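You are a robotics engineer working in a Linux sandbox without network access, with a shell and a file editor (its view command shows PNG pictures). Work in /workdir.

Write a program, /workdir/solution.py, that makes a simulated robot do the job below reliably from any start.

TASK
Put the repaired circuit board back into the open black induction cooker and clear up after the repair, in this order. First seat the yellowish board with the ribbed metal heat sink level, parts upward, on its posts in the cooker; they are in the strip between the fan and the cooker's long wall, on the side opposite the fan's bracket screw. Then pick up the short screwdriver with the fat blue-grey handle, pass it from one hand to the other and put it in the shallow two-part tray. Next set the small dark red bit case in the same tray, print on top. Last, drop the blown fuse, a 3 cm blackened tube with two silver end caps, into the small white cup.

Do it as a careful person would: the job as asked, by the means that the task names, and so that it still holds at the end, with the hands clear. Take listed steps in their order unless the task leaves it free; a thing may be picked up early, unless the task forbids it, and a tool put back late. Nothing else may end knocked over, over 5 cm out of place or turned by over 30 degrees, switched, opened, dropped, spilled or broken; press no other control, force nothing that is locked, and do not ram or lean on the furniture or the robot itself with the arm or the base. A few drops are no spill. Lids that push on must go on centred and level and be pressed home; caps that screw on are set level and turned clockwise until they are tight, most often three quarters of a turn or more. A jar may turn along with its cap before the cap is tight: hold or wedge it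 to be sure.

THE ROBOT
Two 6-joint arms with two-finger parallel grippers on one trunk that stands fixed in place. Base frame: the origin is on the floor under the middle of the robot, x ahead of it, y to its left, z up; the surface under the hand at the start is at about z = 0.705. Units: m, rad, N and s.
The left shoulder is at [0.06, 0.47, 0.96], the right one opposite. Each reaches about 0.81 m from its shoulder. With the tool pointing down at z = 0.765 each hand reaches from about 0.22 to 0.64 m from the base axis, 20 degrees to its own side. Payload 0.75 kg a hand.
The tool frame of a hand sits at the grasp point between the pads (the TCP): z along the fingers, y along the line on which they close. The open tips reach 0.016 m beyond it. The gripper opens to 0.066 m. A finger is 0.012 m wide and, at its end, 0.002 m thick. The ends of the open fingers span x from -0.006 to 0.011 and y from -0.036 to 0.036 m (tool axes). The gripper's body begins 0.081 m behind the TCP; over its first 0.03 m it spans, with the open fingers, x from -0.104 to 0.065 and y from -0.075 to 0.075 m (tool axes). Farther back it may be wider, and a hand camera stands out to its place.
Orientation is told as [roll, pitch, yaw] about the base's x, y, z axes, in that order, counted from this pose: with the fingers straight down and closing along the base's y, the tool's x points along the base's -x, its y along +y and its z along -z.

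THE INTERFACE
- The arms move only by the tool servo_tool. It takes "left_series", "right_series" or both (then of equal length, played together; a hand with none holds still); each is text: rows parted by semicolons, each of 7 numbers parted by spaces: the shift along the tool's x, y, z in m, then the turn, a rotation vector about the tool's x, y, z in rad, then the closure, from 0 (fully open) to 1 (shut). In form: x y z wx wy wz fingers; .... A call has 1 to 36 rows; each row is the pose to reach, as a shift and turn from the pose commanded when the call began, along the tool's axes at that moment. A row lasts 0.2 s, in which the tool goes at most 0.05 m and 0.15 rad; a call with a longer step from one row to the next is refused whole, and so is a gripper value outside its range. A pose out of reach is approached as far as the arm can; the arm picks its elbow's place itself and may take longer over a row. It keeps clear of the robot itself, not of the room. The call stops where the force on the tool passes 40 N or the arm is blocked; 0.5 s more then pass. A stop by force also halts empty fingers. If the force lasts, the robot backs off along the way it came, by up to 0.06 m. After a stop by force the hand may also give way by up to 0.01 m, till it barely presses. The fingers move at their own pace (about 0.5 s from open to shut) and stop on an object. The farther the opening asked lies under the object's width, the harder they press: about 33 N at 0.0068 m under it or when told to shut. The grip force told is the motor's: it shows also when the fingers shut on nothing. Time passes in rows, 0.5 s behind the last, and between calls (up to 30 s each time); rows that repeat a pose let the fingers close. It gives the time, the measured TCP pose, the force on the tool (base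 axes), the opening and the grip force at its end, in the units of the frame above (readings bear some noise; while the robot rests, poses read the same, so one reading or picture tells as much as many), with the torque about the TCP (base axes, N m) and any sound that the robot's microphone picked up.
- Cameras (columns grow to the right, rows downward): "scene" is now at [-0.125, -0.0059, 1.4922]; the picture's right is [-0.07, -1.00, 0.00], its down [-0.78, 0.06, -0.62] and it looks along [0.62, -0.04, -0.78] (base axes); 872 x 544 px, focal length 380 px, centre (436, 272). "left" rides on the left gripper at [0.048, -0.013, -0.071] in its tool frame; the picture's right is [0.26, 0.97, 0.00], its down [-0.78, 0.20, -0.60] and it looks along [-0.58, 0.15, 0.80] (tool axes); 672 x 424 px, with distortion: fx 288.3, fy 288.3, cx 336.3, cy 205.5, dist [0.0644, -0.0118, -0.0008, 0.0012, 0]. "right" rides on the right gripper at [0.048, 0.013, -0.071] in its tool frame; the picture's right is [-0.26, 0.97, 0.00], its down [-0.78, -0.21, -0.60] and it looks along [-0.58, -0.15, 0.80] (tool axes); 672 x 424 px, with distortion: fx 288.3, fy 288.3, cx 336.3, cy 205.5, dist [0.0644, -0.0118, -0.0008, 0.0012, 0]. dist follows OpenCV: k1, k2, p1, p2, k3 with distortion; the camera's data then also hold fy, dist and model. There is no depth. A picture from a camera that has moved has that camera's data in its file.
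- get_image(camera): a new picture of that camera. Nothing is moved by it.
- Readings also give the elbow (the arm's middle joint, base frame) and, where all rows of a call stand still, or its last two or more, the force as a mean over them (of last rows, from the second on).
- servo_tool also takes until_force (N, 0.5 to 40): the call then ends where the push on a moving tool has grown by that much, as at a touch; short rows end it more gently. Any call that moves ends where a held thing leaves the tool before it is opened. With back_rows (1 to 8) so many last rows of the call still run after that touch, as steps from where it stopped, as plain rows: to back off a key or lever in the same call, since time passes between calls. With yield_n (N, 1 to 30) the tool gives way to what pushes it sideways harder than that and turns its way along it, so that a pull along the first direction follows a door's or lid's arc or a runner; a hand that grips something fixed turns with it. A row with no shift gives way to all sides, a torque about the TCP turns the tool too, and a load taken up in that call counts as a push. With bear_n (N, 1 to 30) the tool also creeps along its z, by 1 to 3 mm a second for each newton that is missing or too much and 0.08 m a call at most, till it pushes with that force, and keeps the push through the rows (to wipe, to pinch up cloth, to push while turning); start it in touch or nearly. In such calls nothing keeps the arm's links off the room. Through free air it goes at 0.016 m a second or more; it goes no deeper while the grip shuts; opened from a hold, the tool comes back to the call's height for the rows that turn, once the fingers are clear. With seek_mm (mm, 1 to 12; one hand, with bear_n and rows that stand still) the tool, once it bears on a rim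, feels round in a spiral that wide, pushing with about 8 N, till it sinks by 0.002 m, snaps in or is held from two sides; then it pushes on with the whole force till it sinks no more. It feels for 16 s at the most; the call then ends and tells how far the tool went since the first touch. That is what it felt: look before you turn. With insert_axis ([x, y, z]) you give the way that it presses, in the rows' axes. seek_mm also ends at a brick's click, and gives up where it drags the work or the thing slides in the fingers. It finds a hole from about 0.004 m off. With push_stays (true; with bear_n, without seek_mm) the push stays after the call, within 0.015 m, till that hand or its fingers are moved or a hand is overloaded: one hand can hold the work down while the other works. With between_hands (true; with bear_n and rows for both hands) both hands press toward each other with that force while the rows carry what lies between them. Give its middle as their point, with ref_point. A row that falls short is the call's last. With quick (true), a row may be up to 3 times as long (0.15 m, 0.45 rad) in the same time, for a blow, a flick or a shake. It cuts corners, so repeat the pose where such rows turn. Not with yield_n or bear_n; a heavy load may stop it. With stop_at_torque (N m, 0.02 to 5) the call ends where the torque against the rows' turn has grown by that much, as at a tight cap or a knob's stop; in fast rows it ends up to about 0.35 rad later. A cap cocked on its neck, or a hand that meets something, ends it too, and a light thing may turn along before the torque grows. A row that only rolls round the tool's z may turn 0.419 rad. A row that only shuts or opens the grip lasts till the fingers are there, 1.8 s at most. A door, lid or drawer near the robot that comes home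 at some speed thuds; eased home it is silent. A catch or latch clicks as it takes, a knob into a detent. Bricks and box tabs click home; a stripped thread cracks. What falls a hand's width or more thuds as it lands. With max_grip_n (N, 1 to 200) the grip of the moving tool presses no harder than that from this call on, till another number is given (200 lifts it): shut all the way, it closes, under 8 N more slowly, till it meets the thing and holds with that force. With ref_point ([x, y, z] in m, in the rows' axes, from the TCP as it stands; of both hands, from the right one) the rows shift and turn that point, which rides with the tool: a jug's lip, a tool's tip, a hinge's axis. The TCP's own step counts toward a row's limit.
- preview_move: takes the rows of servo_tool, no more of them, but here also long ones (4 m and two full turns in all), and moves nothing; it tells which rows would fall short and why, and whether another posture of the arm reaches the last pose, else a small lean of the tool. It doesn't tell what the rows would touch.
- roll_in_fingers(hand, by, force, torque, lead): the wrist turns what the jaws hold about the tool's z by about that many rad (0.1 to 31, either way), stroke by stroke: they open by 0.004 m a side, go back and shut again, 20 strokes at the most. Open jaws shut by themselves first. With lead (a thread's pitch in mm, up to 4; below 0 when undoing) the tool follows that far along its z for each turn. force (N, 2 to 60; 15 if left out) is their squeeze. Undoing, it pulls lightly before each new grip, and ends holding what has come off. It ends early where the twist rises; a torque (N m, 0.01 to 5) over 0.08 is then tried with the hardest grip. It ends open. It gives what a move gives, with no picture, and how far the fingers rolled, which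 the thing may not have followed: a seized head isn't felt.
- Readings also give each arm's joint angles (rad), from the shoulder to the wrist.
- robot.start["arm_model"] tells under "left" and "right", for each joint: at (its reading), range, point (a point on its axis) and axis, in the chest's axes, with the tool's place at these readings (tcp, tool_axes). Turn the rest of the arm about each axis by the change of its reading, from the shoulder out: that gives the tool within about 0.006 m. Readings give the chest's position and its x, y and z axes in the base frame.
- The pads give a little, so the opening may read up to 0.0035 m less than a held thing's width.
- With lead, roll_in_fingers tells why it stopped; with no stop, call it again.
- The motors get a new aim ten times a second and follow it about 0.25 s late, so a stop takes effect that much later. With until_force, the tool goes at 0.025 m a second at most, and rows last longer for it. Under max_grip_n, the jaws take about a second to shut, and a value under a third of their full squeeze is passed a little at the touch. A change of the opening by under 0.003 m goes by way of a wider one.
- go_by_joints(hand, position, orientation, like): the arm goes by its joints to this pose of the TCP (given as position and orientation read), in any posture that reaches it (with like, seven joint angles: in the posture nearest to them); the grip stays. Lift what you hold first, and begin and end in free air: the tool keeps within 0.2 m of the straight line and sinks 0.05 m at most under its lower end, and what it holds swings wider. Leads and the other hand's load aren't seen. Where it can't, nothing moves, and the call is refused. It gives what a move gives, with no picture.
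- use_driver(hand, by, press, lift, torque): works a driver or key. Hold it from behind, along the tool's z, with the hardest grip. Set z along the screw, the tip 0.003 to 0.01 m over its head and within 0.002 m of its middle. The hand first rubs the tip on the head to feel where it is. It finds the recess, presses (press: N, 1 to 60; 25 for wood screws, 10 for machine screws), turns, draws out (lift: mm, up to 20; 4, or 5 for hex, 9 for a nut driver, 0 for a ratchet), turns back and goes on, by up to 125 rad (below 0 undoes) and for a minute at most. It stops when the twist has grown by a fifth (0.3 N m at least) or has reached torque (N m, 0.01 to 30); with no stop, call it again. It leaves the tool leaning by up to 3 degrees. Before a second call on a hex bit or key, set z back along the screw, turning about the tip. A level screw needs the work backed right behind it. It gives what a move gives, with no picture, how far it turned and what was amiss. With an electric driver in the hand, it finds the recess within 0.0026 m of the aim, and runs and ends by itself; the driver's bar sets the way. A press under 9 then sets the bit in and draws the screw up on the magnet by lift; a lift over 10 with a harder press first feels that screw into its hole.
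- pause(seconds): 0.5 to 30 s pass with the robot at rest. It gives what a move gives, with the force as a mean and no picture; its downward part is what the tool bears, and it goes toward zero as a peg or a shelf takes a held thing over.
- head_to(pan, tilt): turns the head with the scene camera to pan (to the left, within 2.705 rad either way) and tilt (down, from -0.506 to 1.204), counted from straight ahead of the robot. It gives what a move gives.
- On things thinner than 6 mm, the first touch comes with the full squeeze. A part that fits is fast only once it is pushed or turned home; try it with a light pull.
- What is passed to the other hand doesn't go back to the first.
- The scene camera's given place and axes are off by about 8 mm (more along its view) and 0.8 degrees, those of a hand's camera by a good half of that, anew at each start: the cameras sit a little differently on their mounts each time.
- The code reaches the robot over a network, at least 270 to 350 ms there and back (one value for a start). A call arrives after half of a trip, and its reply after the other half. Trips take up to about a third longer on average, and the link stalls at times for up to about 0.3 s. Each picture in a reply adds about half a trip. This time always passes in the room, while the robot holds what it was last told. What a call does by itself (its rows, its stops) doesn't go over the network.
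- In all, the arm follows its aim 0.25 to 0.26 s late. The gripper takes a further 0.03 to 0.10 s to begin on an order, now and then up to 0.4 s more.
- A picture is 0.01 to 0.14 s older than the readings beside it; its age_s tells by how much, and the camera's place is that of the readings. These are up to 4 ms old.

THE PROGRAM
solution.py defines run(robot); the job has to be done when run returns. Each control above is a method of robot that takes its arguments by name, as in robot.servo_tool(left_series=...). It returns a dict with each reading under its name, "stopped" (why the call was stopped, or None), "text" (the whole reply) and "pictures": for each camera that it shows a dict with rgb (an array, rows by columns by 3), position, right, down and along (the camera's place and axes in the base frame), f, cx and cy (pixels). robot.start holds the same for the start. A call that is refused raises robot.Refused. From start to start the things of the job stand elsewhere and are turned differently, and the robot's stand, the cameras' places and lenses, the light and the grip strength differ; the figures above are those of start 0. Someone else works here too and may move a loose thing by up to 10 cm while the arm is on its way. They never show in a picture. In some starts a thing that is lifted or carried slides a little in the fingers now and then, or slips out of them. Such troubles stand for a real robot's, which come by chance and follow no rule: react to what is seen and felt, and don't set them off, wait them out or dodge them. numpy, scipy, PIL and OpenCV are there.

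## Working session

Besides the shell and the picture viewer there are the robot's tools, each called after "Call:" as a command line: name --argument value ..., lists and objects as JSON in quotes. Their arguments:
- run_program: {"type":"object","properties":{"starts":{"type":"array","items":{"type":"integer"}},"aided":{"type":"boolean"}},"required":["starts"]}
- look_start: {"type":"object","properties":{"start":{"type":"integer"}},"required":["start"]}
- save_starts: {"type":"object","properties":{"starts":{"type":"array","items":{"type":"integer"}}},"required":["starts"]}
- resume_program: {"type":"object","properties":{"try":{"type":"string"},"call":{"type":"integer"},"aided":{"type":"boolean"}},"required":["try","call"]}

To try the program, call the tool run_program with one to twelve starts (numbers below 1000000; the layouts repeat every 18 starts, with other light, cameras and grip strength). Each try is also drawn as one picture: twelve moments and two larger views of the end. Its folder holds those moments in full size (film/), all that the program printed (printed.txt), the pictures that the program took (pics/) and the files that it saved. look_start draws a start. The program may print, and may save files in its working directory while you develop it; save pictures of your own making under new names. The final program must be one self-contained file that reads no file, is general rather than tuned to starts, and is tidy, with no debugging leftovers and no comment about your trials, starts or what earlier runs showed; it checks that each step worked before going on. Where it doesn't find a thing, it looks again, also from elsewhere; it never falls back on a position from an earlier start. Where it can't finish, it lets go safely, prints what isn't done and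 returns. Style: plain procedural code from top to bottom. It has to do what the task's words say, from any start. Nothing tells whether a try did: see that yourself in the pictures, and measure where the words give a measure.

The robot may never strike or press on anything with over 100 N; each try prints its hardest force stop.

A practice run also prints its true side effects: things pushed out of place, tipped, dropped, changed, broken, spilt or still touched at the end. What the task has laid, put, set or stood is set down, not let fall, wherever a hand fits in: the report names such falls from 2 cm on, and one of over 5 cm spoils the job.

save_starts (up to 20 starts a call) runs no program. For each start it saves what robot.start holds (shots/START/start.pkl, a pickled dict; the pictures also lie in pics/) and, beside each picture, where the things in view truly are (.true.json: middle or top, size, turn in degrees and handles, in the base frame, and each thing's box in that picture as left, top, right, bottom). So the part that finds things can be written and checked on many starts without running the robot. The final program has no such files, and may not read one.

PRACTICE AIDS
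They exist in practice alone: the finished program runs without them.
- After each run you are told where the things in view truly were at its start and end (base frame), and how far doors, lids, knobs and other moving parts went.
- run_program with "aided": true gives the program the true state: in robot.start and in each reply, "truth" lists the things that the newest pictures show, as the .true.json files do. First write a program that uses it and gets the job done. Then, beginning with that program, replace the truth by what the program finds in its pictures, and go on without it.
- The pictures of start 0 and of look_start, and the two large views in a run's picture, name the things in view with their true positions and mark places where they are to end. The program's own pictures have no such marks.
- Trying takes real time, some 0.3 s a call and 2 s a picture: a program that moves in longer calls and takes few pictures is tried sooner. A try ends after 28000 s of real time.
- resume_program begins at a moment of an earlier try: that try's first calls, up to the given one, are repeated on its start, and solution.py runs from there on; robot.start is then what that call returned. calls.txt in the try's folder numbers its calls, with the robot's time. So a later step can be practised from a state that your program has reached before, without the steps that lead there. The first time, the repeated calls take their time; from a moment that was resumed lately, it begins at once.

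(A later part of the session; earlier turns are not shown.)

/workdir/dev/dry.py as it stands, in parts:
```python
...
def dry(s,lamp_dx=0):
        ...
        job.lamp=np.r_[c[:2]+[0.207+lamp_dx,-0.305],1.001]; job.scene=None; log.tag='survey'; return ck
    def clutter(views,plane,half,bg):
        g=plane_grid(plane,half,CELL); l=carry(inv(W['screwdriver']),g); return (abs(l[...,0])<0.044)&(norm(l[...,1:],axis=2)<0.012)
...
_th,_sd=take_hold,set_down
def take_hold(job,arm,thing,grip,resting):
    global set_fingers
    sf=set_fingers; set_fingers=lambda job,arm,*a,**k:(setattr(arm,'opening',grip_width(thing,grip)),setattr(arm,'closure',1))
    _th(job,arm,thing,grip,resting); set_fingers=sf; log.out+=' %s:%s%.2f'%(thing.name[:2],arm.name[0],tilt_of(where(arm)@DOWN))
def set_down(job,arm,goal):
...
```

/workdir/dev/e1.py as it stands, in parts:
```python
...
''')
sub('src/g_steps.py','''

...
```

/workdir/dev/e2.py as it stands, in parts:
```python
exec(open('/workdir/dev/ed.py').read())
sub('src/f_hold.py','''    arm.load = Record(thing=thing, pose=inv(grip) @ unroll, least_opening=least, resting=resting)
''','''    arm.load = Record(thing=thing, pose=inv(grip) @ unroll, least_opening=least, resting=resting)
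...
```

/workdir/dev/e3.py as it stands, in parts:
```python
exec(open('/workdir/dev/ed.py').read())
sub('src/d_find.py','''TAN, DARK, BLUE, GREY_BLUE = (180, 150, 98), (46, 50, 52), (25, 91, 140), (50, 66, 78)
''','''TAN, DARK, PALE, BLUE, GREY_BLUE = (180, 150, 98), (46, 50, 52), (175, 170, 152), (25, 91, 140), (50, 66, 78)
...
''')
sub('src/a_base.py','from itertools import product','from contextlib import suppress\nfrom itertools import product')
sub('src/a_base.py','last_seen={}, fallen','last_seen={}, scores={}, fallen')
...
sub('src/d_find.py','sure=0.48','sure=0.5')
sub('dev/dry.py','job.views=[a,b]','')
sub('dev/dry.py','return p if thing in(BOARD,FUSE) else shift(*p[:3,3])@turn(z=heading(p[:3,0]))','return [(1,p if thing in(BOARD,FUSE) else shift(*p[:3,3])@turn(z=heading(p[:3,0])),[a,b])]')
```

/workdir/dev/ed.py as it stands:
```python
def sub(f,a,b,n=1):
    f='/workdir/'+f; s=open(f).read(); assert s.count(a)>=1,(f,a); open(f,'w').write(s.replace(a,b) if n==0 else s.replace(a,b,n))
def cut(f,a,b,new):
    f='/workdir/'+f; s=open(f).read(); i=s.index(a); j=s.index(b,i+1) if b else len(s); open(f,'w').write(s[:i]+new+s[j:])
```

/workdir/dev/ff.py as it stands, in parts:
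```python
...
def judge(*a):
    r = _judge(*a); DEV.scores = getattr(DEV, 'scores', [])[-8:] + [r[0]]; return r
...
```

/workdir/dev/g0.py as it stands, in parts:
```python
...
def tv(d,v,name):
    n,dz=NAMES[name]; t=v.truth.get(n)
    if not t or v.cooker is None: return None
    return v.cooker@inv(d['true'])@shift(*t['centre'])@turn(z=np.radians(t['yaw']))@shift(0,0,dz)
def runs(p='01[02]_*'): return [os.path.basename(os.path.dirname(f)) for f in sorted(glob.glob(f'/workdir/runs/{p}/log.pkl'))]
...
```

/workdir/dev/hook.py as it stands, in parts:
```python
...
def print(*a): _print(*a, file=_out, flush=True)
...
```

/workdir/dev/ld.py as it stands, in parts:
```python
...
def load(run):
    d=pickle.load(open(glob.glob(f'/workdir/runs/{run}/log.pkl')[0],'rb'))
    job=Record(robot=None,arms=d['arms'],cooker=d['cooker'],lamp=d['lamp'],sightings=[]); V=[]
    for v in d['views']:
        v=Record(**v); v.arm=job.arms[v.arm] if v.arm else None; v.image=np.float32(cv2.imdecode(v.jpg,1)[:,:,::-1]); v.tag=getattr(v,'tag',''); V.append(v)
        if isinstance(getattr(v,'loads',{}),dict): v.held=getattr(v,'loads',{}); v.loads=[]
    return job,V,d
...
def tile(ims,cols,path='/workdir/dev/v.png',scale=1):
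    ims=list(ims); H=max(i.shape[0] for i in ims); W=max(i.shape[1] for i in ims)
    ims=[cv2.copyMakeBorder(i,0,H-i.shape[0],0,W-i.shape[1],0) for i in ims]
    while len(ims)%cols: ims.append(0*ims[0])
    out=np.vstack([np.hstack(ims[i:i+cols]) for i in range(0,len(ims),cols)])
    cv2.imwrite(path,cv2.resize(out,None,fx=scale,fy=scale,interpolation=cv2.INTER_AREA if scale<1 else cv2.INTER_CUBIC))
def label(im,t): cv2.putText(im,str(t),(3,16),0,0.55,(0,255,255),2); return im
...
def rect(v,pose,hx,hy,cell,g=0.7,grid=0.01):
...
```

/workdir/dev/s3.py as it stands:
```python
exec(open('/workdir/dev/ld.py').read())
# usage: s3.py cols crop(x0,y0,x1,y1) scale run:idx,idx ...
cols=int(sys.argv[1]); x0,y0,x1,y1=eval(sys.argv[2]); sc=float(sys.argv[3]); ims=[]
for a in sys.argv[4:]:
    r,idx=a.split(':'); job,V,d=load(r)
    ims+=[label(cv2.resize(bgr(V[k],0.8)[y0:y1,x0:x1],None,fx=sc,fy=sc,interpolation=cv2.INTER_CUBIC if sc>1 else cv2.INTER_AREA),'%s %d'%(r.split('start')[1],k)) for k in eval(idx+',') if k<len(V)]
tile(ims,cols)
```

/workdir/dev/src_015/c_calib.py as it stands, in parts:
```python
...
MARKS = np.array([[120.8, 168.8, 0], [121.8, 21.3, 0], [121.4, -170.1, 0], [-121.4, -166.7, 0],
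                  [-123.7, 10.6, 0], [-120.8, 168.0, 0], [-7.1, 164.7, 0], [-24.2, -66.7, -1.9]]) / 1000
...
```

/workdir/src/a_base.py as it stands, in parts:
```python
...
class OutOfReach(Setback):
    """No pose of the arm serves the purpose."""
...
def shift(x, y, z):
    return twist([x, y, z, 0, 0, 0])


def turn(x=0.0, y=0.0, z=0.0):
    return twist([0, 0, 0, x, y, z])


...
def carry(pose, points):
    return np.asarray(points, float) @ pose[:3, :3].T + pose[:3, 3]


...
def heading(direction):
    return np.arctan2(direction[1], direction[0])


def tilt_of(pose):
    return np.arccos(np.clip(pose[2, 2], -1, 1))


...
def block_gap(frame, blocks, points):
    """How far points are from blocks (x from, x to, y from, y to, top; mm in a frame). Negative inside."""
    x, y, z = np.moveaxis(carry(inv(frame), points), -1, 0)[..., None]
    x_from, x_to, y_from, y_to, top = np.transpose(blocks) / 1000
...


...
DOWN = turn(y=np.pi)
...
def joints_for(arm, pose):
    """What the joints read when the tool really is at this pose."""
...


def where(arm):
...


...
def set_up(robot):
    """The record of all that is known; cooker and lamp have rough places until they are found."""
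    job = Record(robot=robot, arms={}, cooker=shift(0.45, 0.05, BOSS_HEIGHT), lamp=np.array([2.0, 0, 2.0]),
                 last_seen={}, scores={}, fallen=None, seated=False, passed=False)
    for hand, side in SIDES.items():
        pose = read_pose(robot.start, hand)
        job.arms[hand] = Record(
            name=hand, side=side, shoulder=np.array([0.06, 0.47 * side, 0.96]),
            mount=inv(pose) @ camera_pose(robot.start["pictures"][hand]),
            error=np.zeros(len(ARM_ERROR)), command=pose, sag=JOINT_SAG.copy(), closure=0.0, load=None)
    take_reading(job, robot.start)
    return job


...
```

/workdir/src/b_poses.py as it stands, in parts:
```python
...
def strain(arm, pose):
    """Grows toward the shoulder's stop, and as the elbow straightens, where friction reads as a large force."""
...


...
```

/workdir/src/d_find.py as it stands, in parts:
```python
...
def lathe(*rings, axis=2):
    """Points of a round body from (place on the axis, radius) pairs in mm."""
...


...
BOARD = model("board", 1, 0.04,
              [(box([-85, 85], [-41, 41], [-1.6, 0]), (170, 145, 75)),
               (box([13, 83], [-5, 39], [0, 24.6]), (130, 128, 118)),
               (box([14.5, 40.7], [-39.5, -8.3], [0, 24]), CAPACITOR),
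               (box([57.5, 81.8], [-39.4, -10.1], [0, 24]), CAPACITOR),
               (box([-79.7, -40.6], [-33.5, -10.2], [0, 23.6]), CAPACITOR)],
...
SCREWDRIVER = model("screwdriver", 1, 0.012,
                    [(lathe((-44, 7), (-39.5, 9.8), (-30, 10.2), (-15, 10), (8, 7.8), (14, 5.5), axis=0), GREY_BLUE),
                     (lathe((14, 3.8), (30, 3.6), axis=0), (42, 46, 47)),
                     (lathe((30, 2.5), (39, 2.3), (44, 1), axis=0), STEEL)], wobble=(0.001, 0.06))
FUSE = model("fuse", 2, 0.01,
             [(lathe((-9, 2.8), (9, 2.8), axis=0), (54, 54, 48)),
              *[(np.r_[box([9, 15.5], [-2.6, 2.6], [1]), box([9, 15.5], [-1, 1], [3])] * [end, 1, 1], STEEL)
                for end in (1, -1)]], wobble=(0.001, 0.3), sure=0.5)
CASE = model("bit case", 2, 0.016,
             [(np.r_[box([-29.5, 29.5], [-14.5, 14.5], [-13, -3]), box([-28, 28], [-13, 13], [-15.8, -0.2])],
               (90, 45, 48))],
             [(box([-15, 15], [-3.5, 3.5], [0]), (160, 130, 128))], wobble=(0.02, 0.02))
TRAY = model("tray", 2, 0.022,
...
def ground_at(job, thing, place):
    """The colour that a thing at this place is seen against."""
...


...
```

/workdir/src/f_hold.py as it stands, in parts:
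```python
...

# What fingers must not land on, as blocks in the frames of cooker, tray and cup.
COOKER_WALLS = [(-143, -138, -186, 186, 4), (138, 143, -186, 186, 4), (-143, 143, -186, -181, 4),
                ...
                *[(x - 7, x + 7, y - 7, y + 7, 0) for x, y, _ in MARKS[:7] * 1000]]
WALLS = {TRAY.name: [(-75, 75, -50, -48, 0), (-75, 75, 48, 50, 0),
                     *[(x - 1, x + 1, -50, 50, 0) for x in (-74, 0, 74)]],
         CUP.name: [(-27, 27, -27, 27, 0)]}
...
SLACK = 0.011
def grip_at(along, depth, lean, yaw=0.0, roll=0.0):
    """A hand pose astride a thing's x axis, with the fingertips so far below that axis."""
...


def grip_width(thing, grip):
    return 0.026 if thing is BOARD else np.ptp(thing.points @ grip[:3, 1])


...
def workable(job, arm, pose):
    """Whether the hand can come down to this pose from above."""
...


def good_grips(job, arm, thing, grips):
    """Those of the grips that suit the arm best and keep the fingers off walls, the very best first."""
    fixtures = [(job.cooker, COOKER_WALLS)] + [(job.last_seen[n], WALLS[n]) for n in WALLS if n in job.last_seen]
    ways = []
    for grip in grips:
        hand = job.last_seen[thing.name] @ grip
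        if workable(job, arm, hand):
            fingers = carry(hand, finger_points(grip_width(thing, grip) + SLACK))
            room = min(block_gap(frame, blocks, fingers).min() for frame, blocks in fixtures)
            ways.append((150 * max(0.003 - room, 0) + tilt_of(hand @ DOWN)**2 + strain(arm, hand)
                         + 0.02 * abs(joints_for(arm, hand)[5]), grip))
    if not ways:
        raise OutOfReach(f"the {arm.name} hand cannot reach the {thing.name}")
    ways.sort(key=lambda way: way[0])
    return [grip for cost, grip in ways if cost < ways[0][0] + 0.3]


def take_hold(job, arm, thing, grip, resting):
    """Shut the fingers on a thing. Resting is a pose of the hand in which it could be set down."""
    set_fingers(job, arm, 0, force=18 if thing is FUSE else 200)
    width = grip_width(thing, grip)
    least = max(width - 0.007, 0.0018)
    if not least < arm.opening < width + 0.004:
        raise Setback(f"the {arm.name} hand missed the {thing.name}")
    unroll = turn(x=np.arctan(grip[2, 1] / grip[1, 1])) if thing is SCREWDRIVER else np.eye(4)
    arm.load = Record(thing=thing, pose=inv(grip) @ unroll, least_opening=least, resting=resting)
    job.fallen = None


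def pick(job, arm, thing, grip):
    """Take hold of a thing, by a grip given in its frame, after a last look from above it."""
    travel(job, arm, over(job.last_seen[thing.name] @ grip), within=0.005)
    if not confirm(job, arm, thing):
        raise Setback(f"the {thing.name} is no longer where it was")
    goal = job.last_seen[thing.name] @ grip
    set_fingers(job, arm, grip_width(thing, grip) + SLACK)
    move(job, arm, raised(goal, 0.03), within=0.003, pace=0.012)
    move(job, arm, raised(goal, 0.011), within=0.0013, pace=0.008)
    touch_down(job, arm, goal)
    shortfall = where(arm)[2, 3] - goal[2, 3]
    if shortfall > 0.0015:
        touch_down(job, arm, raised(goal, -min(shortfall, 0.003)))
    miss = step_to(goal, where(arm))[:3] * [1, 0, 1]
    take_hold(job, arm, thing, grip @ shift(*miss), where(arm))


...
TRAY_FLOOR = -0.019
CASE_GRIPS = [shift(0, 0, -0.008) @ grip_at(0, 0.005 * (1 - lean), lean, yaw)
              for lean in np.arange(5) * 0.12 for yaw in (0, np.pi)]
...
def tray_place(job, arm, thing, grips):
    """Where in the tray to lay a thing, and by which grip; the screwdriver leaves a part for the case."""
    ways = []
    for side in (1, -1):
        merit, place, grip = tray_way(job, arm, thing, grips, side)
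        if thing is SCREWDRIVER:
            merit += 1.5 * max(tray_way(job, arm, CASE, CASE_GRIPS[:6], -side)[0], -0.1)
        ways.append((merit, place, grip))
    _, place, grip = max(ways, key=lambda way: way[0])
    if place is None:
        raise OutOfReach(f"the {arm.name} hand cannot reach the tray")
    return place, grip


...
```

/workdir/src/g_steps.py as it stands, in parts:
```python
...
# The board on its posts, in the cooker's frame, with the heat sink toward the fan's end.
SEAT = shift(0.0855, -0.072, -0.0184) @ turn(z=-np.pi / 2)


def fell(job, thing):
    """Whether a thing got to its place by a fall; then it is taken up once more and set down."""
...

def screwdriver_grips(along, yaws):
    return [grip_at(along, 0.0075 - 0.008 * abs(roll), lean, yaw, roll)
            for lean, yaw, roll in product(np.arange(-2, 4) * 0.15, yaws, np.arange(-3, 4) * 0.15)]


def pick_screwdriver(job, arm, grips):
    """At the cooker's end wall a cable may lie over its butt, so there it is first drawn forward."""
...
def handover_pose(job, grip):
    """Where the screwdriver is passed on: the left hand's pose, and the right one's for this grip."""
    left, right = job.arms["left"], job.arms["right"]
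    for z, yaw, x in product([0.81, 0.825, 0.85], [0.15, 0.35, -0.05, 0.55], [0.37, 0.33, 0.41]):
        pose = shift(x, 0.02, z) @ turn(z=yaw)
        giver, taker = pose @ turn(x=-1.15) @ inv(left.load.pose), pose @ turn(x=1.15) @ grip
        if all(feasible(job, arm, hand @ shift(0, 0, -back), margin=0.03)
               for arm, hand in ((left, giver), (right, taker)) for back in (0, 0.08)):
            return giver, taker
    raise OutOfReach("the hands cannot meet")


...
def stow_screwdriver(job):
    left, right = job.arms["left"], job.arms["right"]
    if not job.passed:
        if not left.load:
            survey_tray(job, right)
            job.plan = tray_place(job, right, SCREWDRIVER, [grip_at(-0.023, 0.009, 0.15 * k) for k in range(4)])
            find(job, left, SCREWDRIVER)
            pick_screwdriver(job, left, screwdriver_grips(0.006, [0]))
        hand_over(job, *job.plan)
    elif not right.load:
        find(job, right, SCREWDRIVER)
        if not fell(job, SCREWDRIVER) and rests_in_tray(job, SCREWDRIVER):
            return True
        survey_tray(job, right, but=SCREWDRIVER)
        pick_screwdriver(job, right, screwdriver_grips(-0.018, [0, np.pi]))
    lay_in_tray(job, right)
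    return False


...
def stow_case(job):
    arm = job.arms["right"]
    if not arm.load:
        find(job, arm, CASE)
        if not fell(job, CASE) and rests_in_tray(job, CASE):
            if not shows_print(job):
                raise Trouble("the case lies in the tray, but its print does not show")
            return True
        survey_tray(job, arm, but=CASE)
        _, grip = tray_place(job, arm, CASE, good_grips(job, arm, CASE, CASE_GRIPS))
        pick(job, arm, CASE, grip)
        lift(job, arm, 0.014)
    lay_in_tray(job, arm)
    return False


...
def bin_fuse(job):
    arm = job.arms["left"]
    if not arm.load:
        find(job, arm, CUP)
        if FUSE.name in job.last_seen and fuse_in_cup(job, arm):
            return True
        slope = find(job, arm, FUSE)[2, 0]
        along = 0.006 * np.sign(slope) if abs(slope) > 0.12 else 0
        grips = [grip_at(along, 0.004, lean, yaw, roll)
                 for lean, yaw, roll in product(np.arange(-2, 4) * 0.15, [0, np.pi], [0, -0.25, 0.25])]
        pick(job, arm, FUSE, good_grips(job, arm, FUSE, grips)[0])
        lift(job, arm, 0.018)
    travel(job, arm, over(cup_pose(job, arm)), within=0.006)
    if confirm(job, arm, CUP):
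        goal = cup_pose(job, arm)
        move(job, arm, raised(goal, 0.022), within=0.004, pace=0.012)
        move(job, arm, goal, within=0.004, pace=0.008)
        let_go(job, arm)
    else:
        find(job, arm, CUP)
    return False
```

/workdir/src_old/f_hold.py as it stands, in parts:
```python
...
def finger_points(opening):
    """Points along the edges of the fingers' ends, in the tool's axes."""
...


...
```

```bash
cd /workdir; python dev/s3.py 3 "(100,0,572,300)" 1.05 017_start186:40,45 017_start182:47,52 017_start192:40,63 017_start181:51 017_start194:46,48; cat > dev/t9.py <<'E'
exec(open('/workdir/dev/g0.py').read())
for r,k,n in [('017_start186',40,'screwdriver'),('017_start182',47,'screwdriver'),('017_start192',40,'screwdriver'),('017_start192',63,'fuse'),('015_start162',43,'screwdriver'),('015_start175',58,'screwdriver')]:
    job,V,d=load(r); P=inv(V[k].cooker)@tv(d,V[k],n); print(r,P[:3,3]*1e3,np.degrees(heading(P[:3,0])))
E
python dev/t9.py
```

```text
017_start186 [ -77.74 -117.36  -17.  ] -67.0
017_start182 [ -35.43 -137.85  -18.  ] -14.999999999999998
017_start192 [-115.13  -99.04   -8.  ] -90.0
017_start192 [ 82.38  55.16 -21.  ] 4.000000000000003
015_start162 [-86.83  -4.97 -17.  ] 72.0
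015_start175 [ -72.42 -165.57  -18.  ] -163.0
```

View /workdir/dev/v.png

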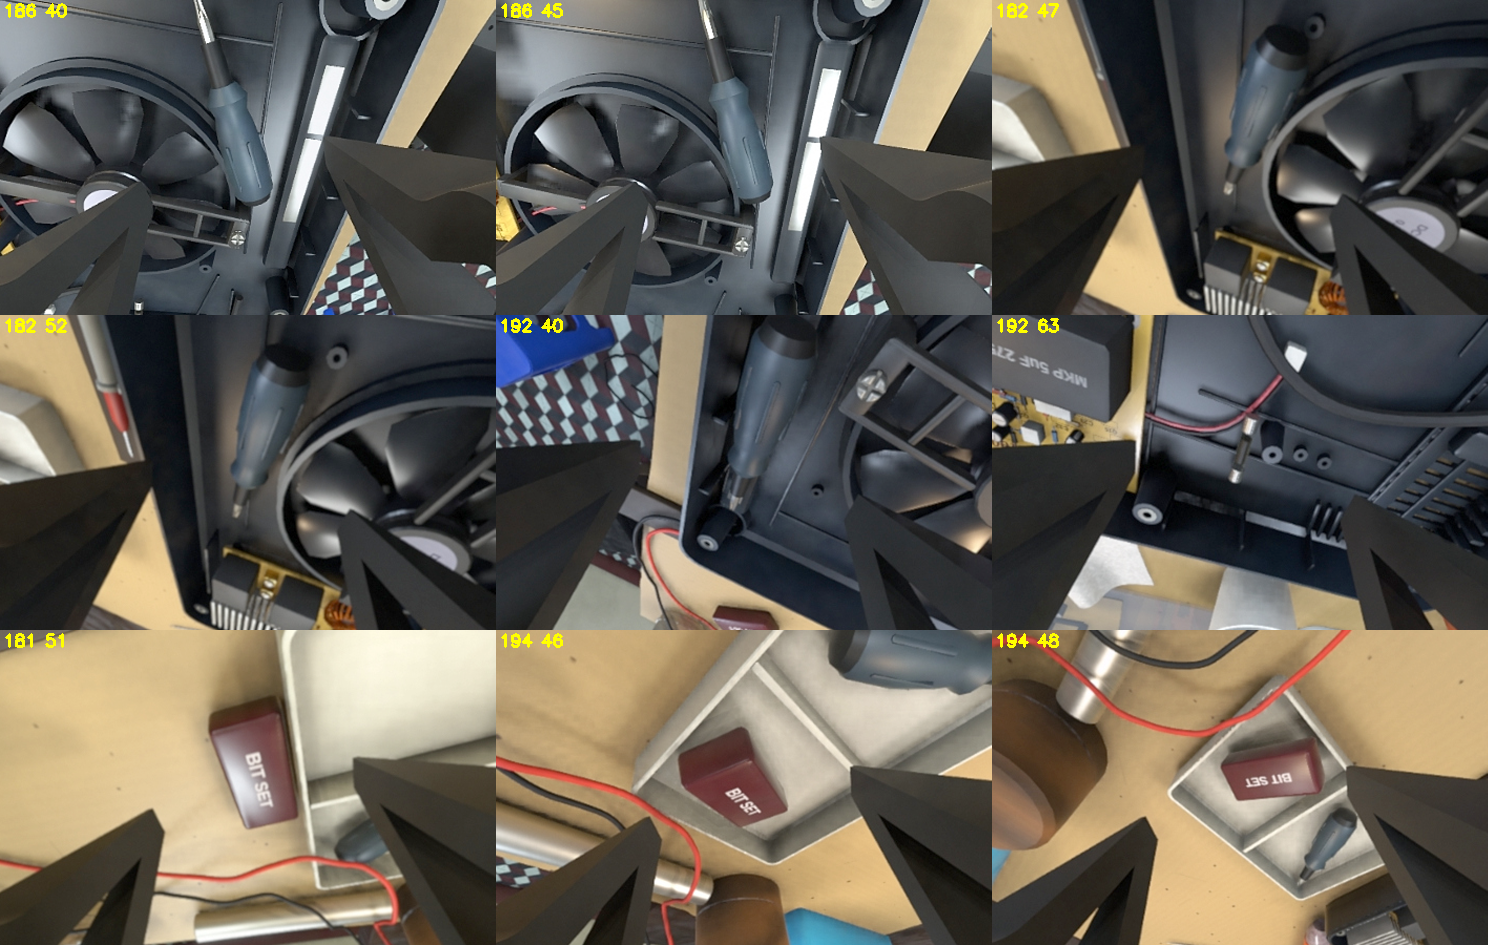

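```bash
cd /workdir; cat > dev/t9.py <<'E'
exec(open('/workdir/dev/g0.py').read())
job,V,d=load('016_start187')
def circ(im,r,c=(0,0)):
    cv2.circle(im,(int((0.09+c[0])/0.0004),int((0.09-c[1])/0.0004)),int(r/0.0004),(0,255,255),1); return im
ims=[]
for k in (22,23,15):
    for z in (-0.008,-0.016):
        ims.append(label(circ(rect(V[k],job.cooker@shift(-0.024,-0.067,z),0.09,0.09,0.0004,0.6,0.02),0.055),'%d z%.0f'%(k,z*1e3)))
tile([ims[i] for i in (0,2,4,1,3,5)],3)
def rest(P,tray):
    x,y,z=carry(inv(tray)@P,CASE.points).T; return (z.max()+z.min())/2*1e3
for r in ['017_start194']+runs('016_*')+['017_start184','017_start188']:
    job,V,d=load(r); o=[]
    for n in d['notes']:
        if n[0]=='fit' and n[1]=='bit case' and len(n[2])==2 and n[5][0][0]>0.4:
            s,P=n[5][0]; job.last_seen=d['last']; g=ground_at(job,CASE,P[:3,3])
            s2,Q=judge(CASE,[V[k] for k in n[2]],P,[0.003,0.003,0.003,0.02,0.15,0.05],g)
            o+=['%.2f>%.2f tilt %.0f z %.1f>%.1f |'%(s,s2,np.degrees(np.arcsin(Q[2,0])),rest(P,d['last']['tray']),rest(Q,d['last']['tray']))]
    x,y,z=carry(inv(d['last']['tray'])@d['last']['screwdriver'],SCREWDRIVER.points).T
    print(r,*o,'scr %.1f'%((z.max()+z.min())/2*1e3))
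E
timeout 500 python dev/t9.py
```

```text
017_start194 0.68>0.68 tilt 0 z -12.4>-12.4 | 0.44>0.62 tilt -19 z -7.3>-1.9 | 0.50>0.73 tilt -19 z -7.3>-1.6 | scr -7.2
016_start180 0.73>0.73 tilt 1 z -12.7>-12.7 | 0.66>0.70 tilt 2 z -10.2>-10.2 | scr -6.9
016_start183 0.69>0.69 tilt -0 z -11.6>-11.6 | 0.53>0.53 tilt 3 z -9.8>-8.9 | scr -8.0
016_start185 0.75>0.72 tilt -3 z -12.2>-11.9 | 0.62>0.70 tilt 0 z -9.9>-9.8 | scr -7.8
016_start187 0.68>0.68 tilt 0 z -12.0>-11.9 | 0.62>0.67 tilt 1 z -11.0>-11.0 | scr -7.2
016_start190 0.80>0.79 tilt 1 z -12.5>-12.6 | 0.65>0.71 tilt -1 z -10.2>-10.2 | scr -6.9
016_start191 0.73>0.74 tilt -1 z -12.9>-12.8 | 0.57>0.63 tilt -1 z -10.3>-10.6 | scr -7.9
016_start195 0.77>0.79 tilt -0 z -12.7>-12.6 | 0.75>0.79 tilt -0 z -9.6>-9.5 | scr -7.3
016_start197 0.76>0.76 tilt -0 z -11.2>-11.2 | 0.62>0.67 tilt 1 z -11.8>-11.9 | scr -7.0
017_start184 0.67>0.66 tilt 1 z -11.8>-11.7 | 0.63>0.63 tilt -2 z -12.2>-12.4 | 0.45>0.45 tilt 1 z -8.8>-8.7 | scr -8.1
017_start188 0.73>0.73 tilt -0 z -12.2>-12.1 | 0.67>0.67 tilt 0 z -9.6>-9.5 | scr -9.6
```

View /workdir/dev/v.png

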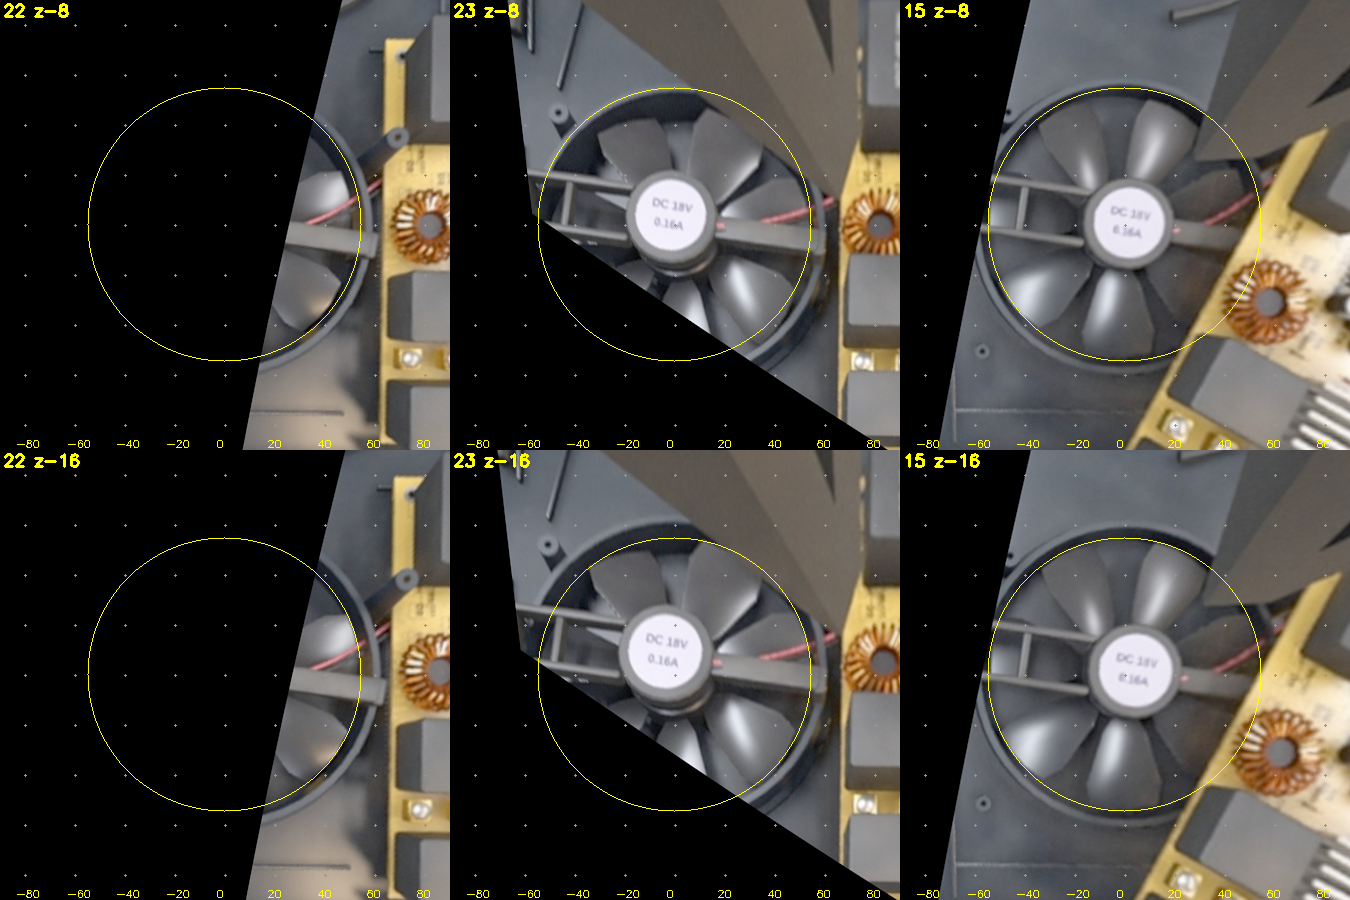

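```bash
cd /workdir; cat > dev/e4.py <<'E'
exec(open('/workdir/dev/ed.py').read())
sub('src/d_find.py','(160, 130, 128))], wobble=(0.02, 0.02))','(160, 130, 128))], wobble=(0.02, 0.15))')
cut('src/f_hold.py','# What fingers must not','WALLS = {','''# What fingers must not land on, as blocks in the frames of cooker (walls, board, bosses, fan), tray and cup.
COOKER_WALLS = [(-143, -138, -186, 186, 4), (138, 143, -186, 186, 4), (-143, 143, -186, -181, 4),
                (-143, 143, 181, 186, 4), (45, 126, -157, 13, 5), (-93, 35, -74, -52, -4),
                *[(x - 7, x + 7, y - 7, y + 7, 0) for x, y, _ in MARKS[:7] * 1000],
                *[(-24 - x, -24 + x, -67 - y, -67 + y, -12) for x, y in [(60, 14), (54, 30), (44, 44), (30, 54), (14, 60)]]]
''')
sub('src/f_hold.py','''                *[(-24 - x, -24 + x, -67 - y, -67 + y, -12) for x, y in [(60, 14), (54, 30), (44, 44), (30, 54), (14, 60)]]]
''','''                *[(-24 - x, -24 + x, -67 - y, -67 + y, -12) for x, y in lathe((0, 61))[1:5, :2] * 1000]]
''')
sub('src/f_hold.py','''    return 0.026 if thing is BOARD else np.ptp(thing.points @ grip[:3, 1])
''','''    if thing is SCREWDRIVER and grip[0, 3] > 0.014:
        return 0.009
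    return 0.026 if thing is BOARD else np.ptp(thing.points @ grip[:3, 1])
''')
cut('src/f_hold.py','def good_grips','def take_hold','''def finger_room(job, thing, grip):
    """How far the open fingers would be from walls, and the shift along their closing line that it takes."""
    fixtures = [(job.cooker, COOKER_WALLS)] + [(job.last_seen[n], WALLS[n]) for n in WALLS if n in job.last_seen]
    ways = []
    for aside in (0, 0.004, -0.004):
        fingers = carry(job.last_seen[thing.name] @ grip, finger_points(grip_width(thing, grip) + SLACK) + [0, aside, 0])
        room = min(block_gap(frame, blocks, fingers).min() for frame, blocks in fixtures)
        ways.append((min(room, 0.003) - abs(aside) / 5, aside))
    return max(ways)


def good_grips(job, arm, thing, *choices):
    """The grips that suit the arm best and keep the fingers off walls, the very best first.

    The choices are lists of grips, the favoured list first. Places where grips were tried before lose favour.
    """
    ways = []
    for rank, grips in enumerate(choices):
        for grip in grips:
            hand = job.last_seen[thing.name] @ grip
            if workable(job, arm, hand):
                tries = sum(norm(hand[:3, 3] - place) < 0.008 for place in job.tried)
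                ways.append((0.35 * rank + 0.25 * tries - 150 * finger_room(job, thing, grip)[0] + strain(arm, hand)
                             + tilt_of(hand @ DOWN)**2 + 0.02 * abs(joints_for(arm, hand)[5]), grip))
    if not ways:
        raise OutOfReach(f"the {arm.name} hand cannot reach the {thing.name}")
    ways.sort(key=lambda way: way[0])
    return [grip for cost, grip in ways if cost < ways[0][0] + 0.3]


''')
sub('src/f_hold.py','''        fingers = carry(job.last_seen[thing.name] @ grip, finger_points(grip_width(thing, grip) + SLACK) + [0, aside, 0])
''','''        fingers = carry(hand @ shift(0, aside, 0), finger_points(grip_width(thing, grip) + SLACK))
''')
sub('src/f_hold.py','''    ways = []
    for aside in''','''    hand, ways = job.last_seen[thing.name] @ grip, []
    for aside in''')
sub('src/f_hold.py','width + 0.004:','width + 0.0017:')
sub('src/f_hold.py','''    goal = job.last_seen[thing.name] @ grip
''','''    goal = job.last_seen[thing.name] @ grip @ shift(0, finger_room(job, thing, grip)[1], 0)
    job.tried.append(goal[:3, 3])
''')
sub('src/a_base.py','scores={}, fallen','scores={}, tried=[], fallen')
cut('src/f_hold.py','CASE_GRIPS =','def clutter','''

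def case_grips(*alongs):
    return [shift(0, 0, -0.008) @ grip_at(along, 0.005 * (1 - lean), lean, yaw)
            for lean, along, yaw in product(np.arange(5) * 0.12, alongs, [0, np.pi])]


''')
sub('src/f_hold.py','CASE_GRIPS[:6]','case_grips(0)[:6]')
sub('src/g_steps.py','CASE, CASE_GRIPS))','CASE, case_grips(0), case_grips(-0.02, 0.02)))')
cut('src/g_steps.py','def screwdriver_grips','    butt = ','''def pick_screwdriver(job, arm, alongs, yaws):
    """At the cooker's end wall a cable may lie over its butt, so there it is first drawn forward."""
    choices = [[grip_at(along, 0.0075 - 0.008 * abs(roll), lean, yaw, roll)
                for lean, yaw, roll in product(np.arange(-2, 4) * 0.15, yaws, np.arange(-3, 4) * 0.15)]
               for along in alongs]
    pick(job, arm, SCREWDRIVER, good_grips(job, arm, SCREWDRIVER, *choices)[0])
''')
sub('src/g_steps.py','screwdriver_grips(0.006, [0]))','[NECK, SHANK], [0])')
sub('src/g_steps.py','screwdriver_grips(-0.018, [0, np.pi]))','[HANDLE, NECK, SHANK], [0, np.pi])')
sub('src/g_steps.py','grip_at(-0.023, 0.009,','grip_at(BUTT, 0.009,')
sub('src/g_steps.py',''' @ turn(z=-np.pi / 2)
''',''' @ turn(z=-np.pi / 2)
# Where the screwdriver can be held, along its axis.
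BUTT, HANDLE, NECK, SHANK = -0.023, -0.018, 0.006, 0.023
''')
sub('src/g_steps.py','''    for z, yaw, x in product([0.81, 0.825, 0.85], [0.15, 0.35, -0.05, 0.55], [0.37, 0.33, 0.41]):
        pose = shift(x, 0.02, z) @ turn(z=yaw)
''','''    for z, yaw, ahead in product([0.81, 0.825, 0.85], [0.15, 0.35, -0.05, 0.55], [0, -0.04, 0.04]):
        pose = shift(max(job.cooker[0, 3] - 0.07, 0.37) + ahead, 0.02, z) @ turn(z=yaw)
''')
sub('src/g_steps.py','''        along = 0.006 * np.sign(slope) if abs(slope) > 0.12 else 0
        grips = [grip_at(along, 0.004, lean, yaw, roll)
                 for lean, yaw, roll in product(np.arange(-2, 4) * 0.15, [0, np.pi], [0, -0.25, 0.25])]
        pick(job, arm, FUSE, good_grips(job, arm, FUSE, grips)[0])
''','''        choices = [[grip_at(along, 0.004, lean, yaw, roll)
                    for lean, yaw, roll in product(np.arange(-2, 4) * 0.15, [0, np.pi], [0, -0.25, 0.25])]
                   for along in (0.006 * np.sign(slope) if abs(slope) > 0.12 else 0, 0.012, -0.012)]
        pick(job, arm, FUSE, good_grips(job, arm, FUSE, *choices)[0])
''')
sub('dev/dry.py',"log.out+=' %s:%s%.2f'%(thing.name[:2],arm.name[0],tilt_of(where(arm)@DOWN))","log.out+=' %s:%s%.2f(%.0f %.0f)'%(thing.name[:2],arm.name[0],tilt_of(where(arm)@DOWN),grip[0,3]*1e3,finger_room(job,thing,grip)[1]*1e3)")
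E
python dev/e4.py; python dev/names.py; sed -n 1,20p src/f_hold.py; (timeout 550 python dev/dry.py "range(0,9)" 0 > dev/d1.txt 2>&1 &  timeout 550 python dev/dry.py "range(9,18)" 0 > dev/d2.txt 2>&1; wait); cat dev/d1.txt dev/d2.txt | sed 's/steep.*48v//; s/par .*//'
```

```text
unused: ['_']
long lines: []


# ---------------------------------------------------------------- taking hold and letting go

# What fingers must not land on, as blocks in the frames of cooker (walls, board, bosses, fan), tray and cup.
COOKER_WALLS = [(-143, -138, -186, 186, 4), (138, 143, -186, 186, 4), (-143, 143, -186, -181, 4),
                (-143, 143, 181, 186, 4), (45, 126, -157, 13, 5), (-93, 35, -74, -52, -4),
                *[(x - 7, x + 7, y - 7, y + 7, 0) for x, y, _ in MARKS[:7] * 1000],
                *[(-24 - x, -24 + x, -67 - y, -67 + y, -12) for x, y in lathe((0, 61))[1:5, :2] * 1000]]
WALLS = {TRAY.name: [(-75, 75, -50, -48, 0), (-75, 75, 48, 50, 0),
                     *[(x - 1, x + 1, -50, 50, 0) for x in (-74, 0, 74)]],
         CUP.name: [(-27, 27, -27, 27, 0)]}
# The fingers open by this much more than a thing's width.
SLACK = 0.011


def grip_at(along, depth, lean, yaw=0.0, roll=0.0):
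    """A hand pose astride a thing's x axis, with the fingertips so far below that axis."""
    tips = shift(depth * np.tan(lean), 0, -depth)
    return twist([along, 0, 0, roll, 0, 0]) @ turn(z=yaw) @ tips @ DOWN @ turn(y=-lean) @ shift(0, 0, -TIP)
 0 bo:r0.40(28 0) sc:l0.00(6 0) sc:r1.15(-23 -4)[-43 0 y120 t0.00] bi:r0.12(-1 0)[37 -10 y50 t0.12] fu:l0.00(9 0)  hand 11(screwdriv) lamp 26(look scre) elbow 95(survey) apart 99(screwdriv) tip 16(screwdriv) 
 1 bo:l0.30(28 0) sc:l0.00(6 0) sc:r1.17(-25 -4)[-41 -4 y-120 t0.33] bi:r0.24(3 0)[37 -2 y70 t0.24] fu:l0.00(9 0)  hand 11(screwdriv) lamp 25(look tray) elbow 95(survey) apart 99() tip 16(screwdriv) 
 2 bo:r0.65(28 0) sc:l0.00(6 0) sc:r1.17(-25 -4)[41 -4 y-60 t0.33] bi:r0.12(-1 0)[-37 -12 y-0 t0.12] fu:l0.00(9 0)  hand 11(screwdriv) lamp 21(screwdriv) elbow 72(screwdriv) apart 103(screwdriv) tip 15(screwdriv) 
 3 bo:r0.65(28 0) sc:l0.00(6 0) sc:r1.16(-24 -4)[43 -4 y-60 t0.15] bi:r0.00(0 0)[-37 -10 y50 t0.00] fu:l0.00(9 0)  hand 11(screwdriv) lamp 28(look scre) elbow 94(board) apart 101(screwdriv) tip 15(screwdriv) 
 4 bo:r0.65(28 0) sc:l0.00(6 0) sc:r1.16(-24 -4)[47 -2 y-70 t0.47] bi:r0.24(-3 0)[-37 4 y-0 t0.24] fu:l0.00(9 0)  hand 11(screwdriv) lamp 15(screwdriv) elbow 82(screwdriv) apart 85() tip 15(screwdriv) 
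 5 bo:l0.55(28 0) sc:l0.00(6 0) sc:r1.16(-24 -4)[41 4 y60 t0.21] bi:r0.24(-3 0)[-37 -6 y60 t0.24] fu:l0.00(9 0)  hand 11(screwdriv) lamp 25(look scre) elbow 67(tray) apart 101(screwdriv) tip 15(screwdriv) 
 6 bo:r0.60(28 0) sc:l0.00(6 0) sc:r1.15(-23 -4)[-43 0 y120 t0.00] bi:r0.12(-1 0)[37 -10 y50 t0.12] fu:l0.15(8 0)  hand 11(screwdriv) lamp 25(look bit ) elbow 85(fuse) apart 99(screwdriv) tip 12(tray) 
 7 bo:r0.35(28 0) sc:l0.00(6 0) sc:r1.16(-24 -4)[33 4 y120 t0.21] bi:r0.12(-1 0)[-37 -2 y80 t0.12] fu:l0.00(9 0)  hand 11(screwdriv) lamp 27(look scre) elbow 94(cup) apart 101(screwdriv) tip 15(screwdriv) 
 8 bo:l0.75(28 0) sc:l0.00(6 0) sc:r1.16(-24 -4)[43 -4 y-60 t0.15] bi:r0.24(3 0)[-37 -2 y70 t0.24] fu:l0.00(9 0)  hand 11(board) lamp 26(look bit ) elbow 74(screwdriv) apart 101(screwdriv) tip 15(screwdriv) 
 9 bo:r0.35(28 0) sc:l0.00(6 0) sc:r1.16(-24 -4)[-43 -4 y-120 t0.15] bi:r0.00(0 0)[37 8 y-0 t0.00] fu:l0.00(9 0)  hand 11(screwdriv) lamp 27(look tray) elbow 88(cup) apart 101(screwdriv) tip 15(screwdriv) 
10 bo:l0.30(28 0) sc:l0.00(6 0) sc:r1.15(-23 -4)[-43 0 y120 t0.00] bi:r0.12(-1 0)[37 -10 y50 t0.12] fu:l0.00(9 0)  hand 11(screwdriv) lamp 26(look bit ) elbow 95(survey) apart 99(screwdriv) tip 11(tray) 
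11 bo:r0.35(28 0) sc:l0.00(6 0) sc:r1.15(-23 -4)[35 2 y120 t0.30] bi:r0.00(-0 0)[-37 -12 y-0 t0.00] fu:l0.00(9 0)  hand 11(screwdriv) lamp 25(look tray) elbow 90(cup) apart 99(screwdriv) tip 12(screwdriv) 
12 bo:r0.65(28 0) sc:l0.00(6 0) sc:r1.17(-25 -4)[41 -2 y-70 t0.33] bi:r0.24(3 0)[-37 -6 y120 t0.24] fu:l0.00(9 0)  hand 11(screwdriv) lamp 25(look scre) elbow 77(screwdriv) apart 84() tip 15(screwdriv) 
13 bo:l0.30(28 0) sc:l0.00(6 0) sc:r1.17(-25 -4)[41 -4 y-60 t0.33] bi:r0.00(-0 0)[-37 -12 y0 t0.00] fu:l0.00(9 0)  hand 11(screwdriv) lamp 26(look tray) elbow 82(screwdriv) apart 103(screwdriv) tip 9(screwdriv) 
14 bo:r0.40(28 0) sc:l0.00(6 0) sc:r1.15(-24 -4)[31 -2 y-120 t0.15] bi:r0.24(3 0)[-37 2 y90 t0.24] fu:l0.00(9 0)  hand 11(screwdriv) lamp 29(look bit ) elbow 95(survey) apart 101(screwdriv) tip 16(screwdriv) 
15 bo:l0.30(28 0) sc:l0.00(6 0) sc:r1.16(-24 -4)[-43 0 y120 t0.15] bi:r0.00(0 0)[37 8 y0 t0.00] fu:l0.00(9 0)  hand 11(screwdriv) lamp 22(screwdriv) elbow 95(survey) apart 101(screwdriv) tip 16(screwdriv) 
16 bo:r0.35(28 0) sc:l0.00(6 0) sc:r1.16(-24 -4)[-43 -4 y-120 t0.15] bi:r0.00(0 0)[37 8 y-0 t0.00] fu:l0.00(9 0)  hand 11(screwdriv) lamp 26(look scre) elbow 94(cup) apart 101(screwdriv) tip 15(screwdriv) 
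17 bo:l0.55(28 0) sc:l0.00(6 0) sc:r1.16(-24 -4)[-41 4 y120 t0.21] bi:r0.36(4 0)[37 -2 y-80 t0.36] fu:l0.00(9 0)  hand 11(screwdriv) lamp 26(look bit ) elbow 79(screwdriv) apart 101(screwdriv) tip 13(screwdriv) 
```

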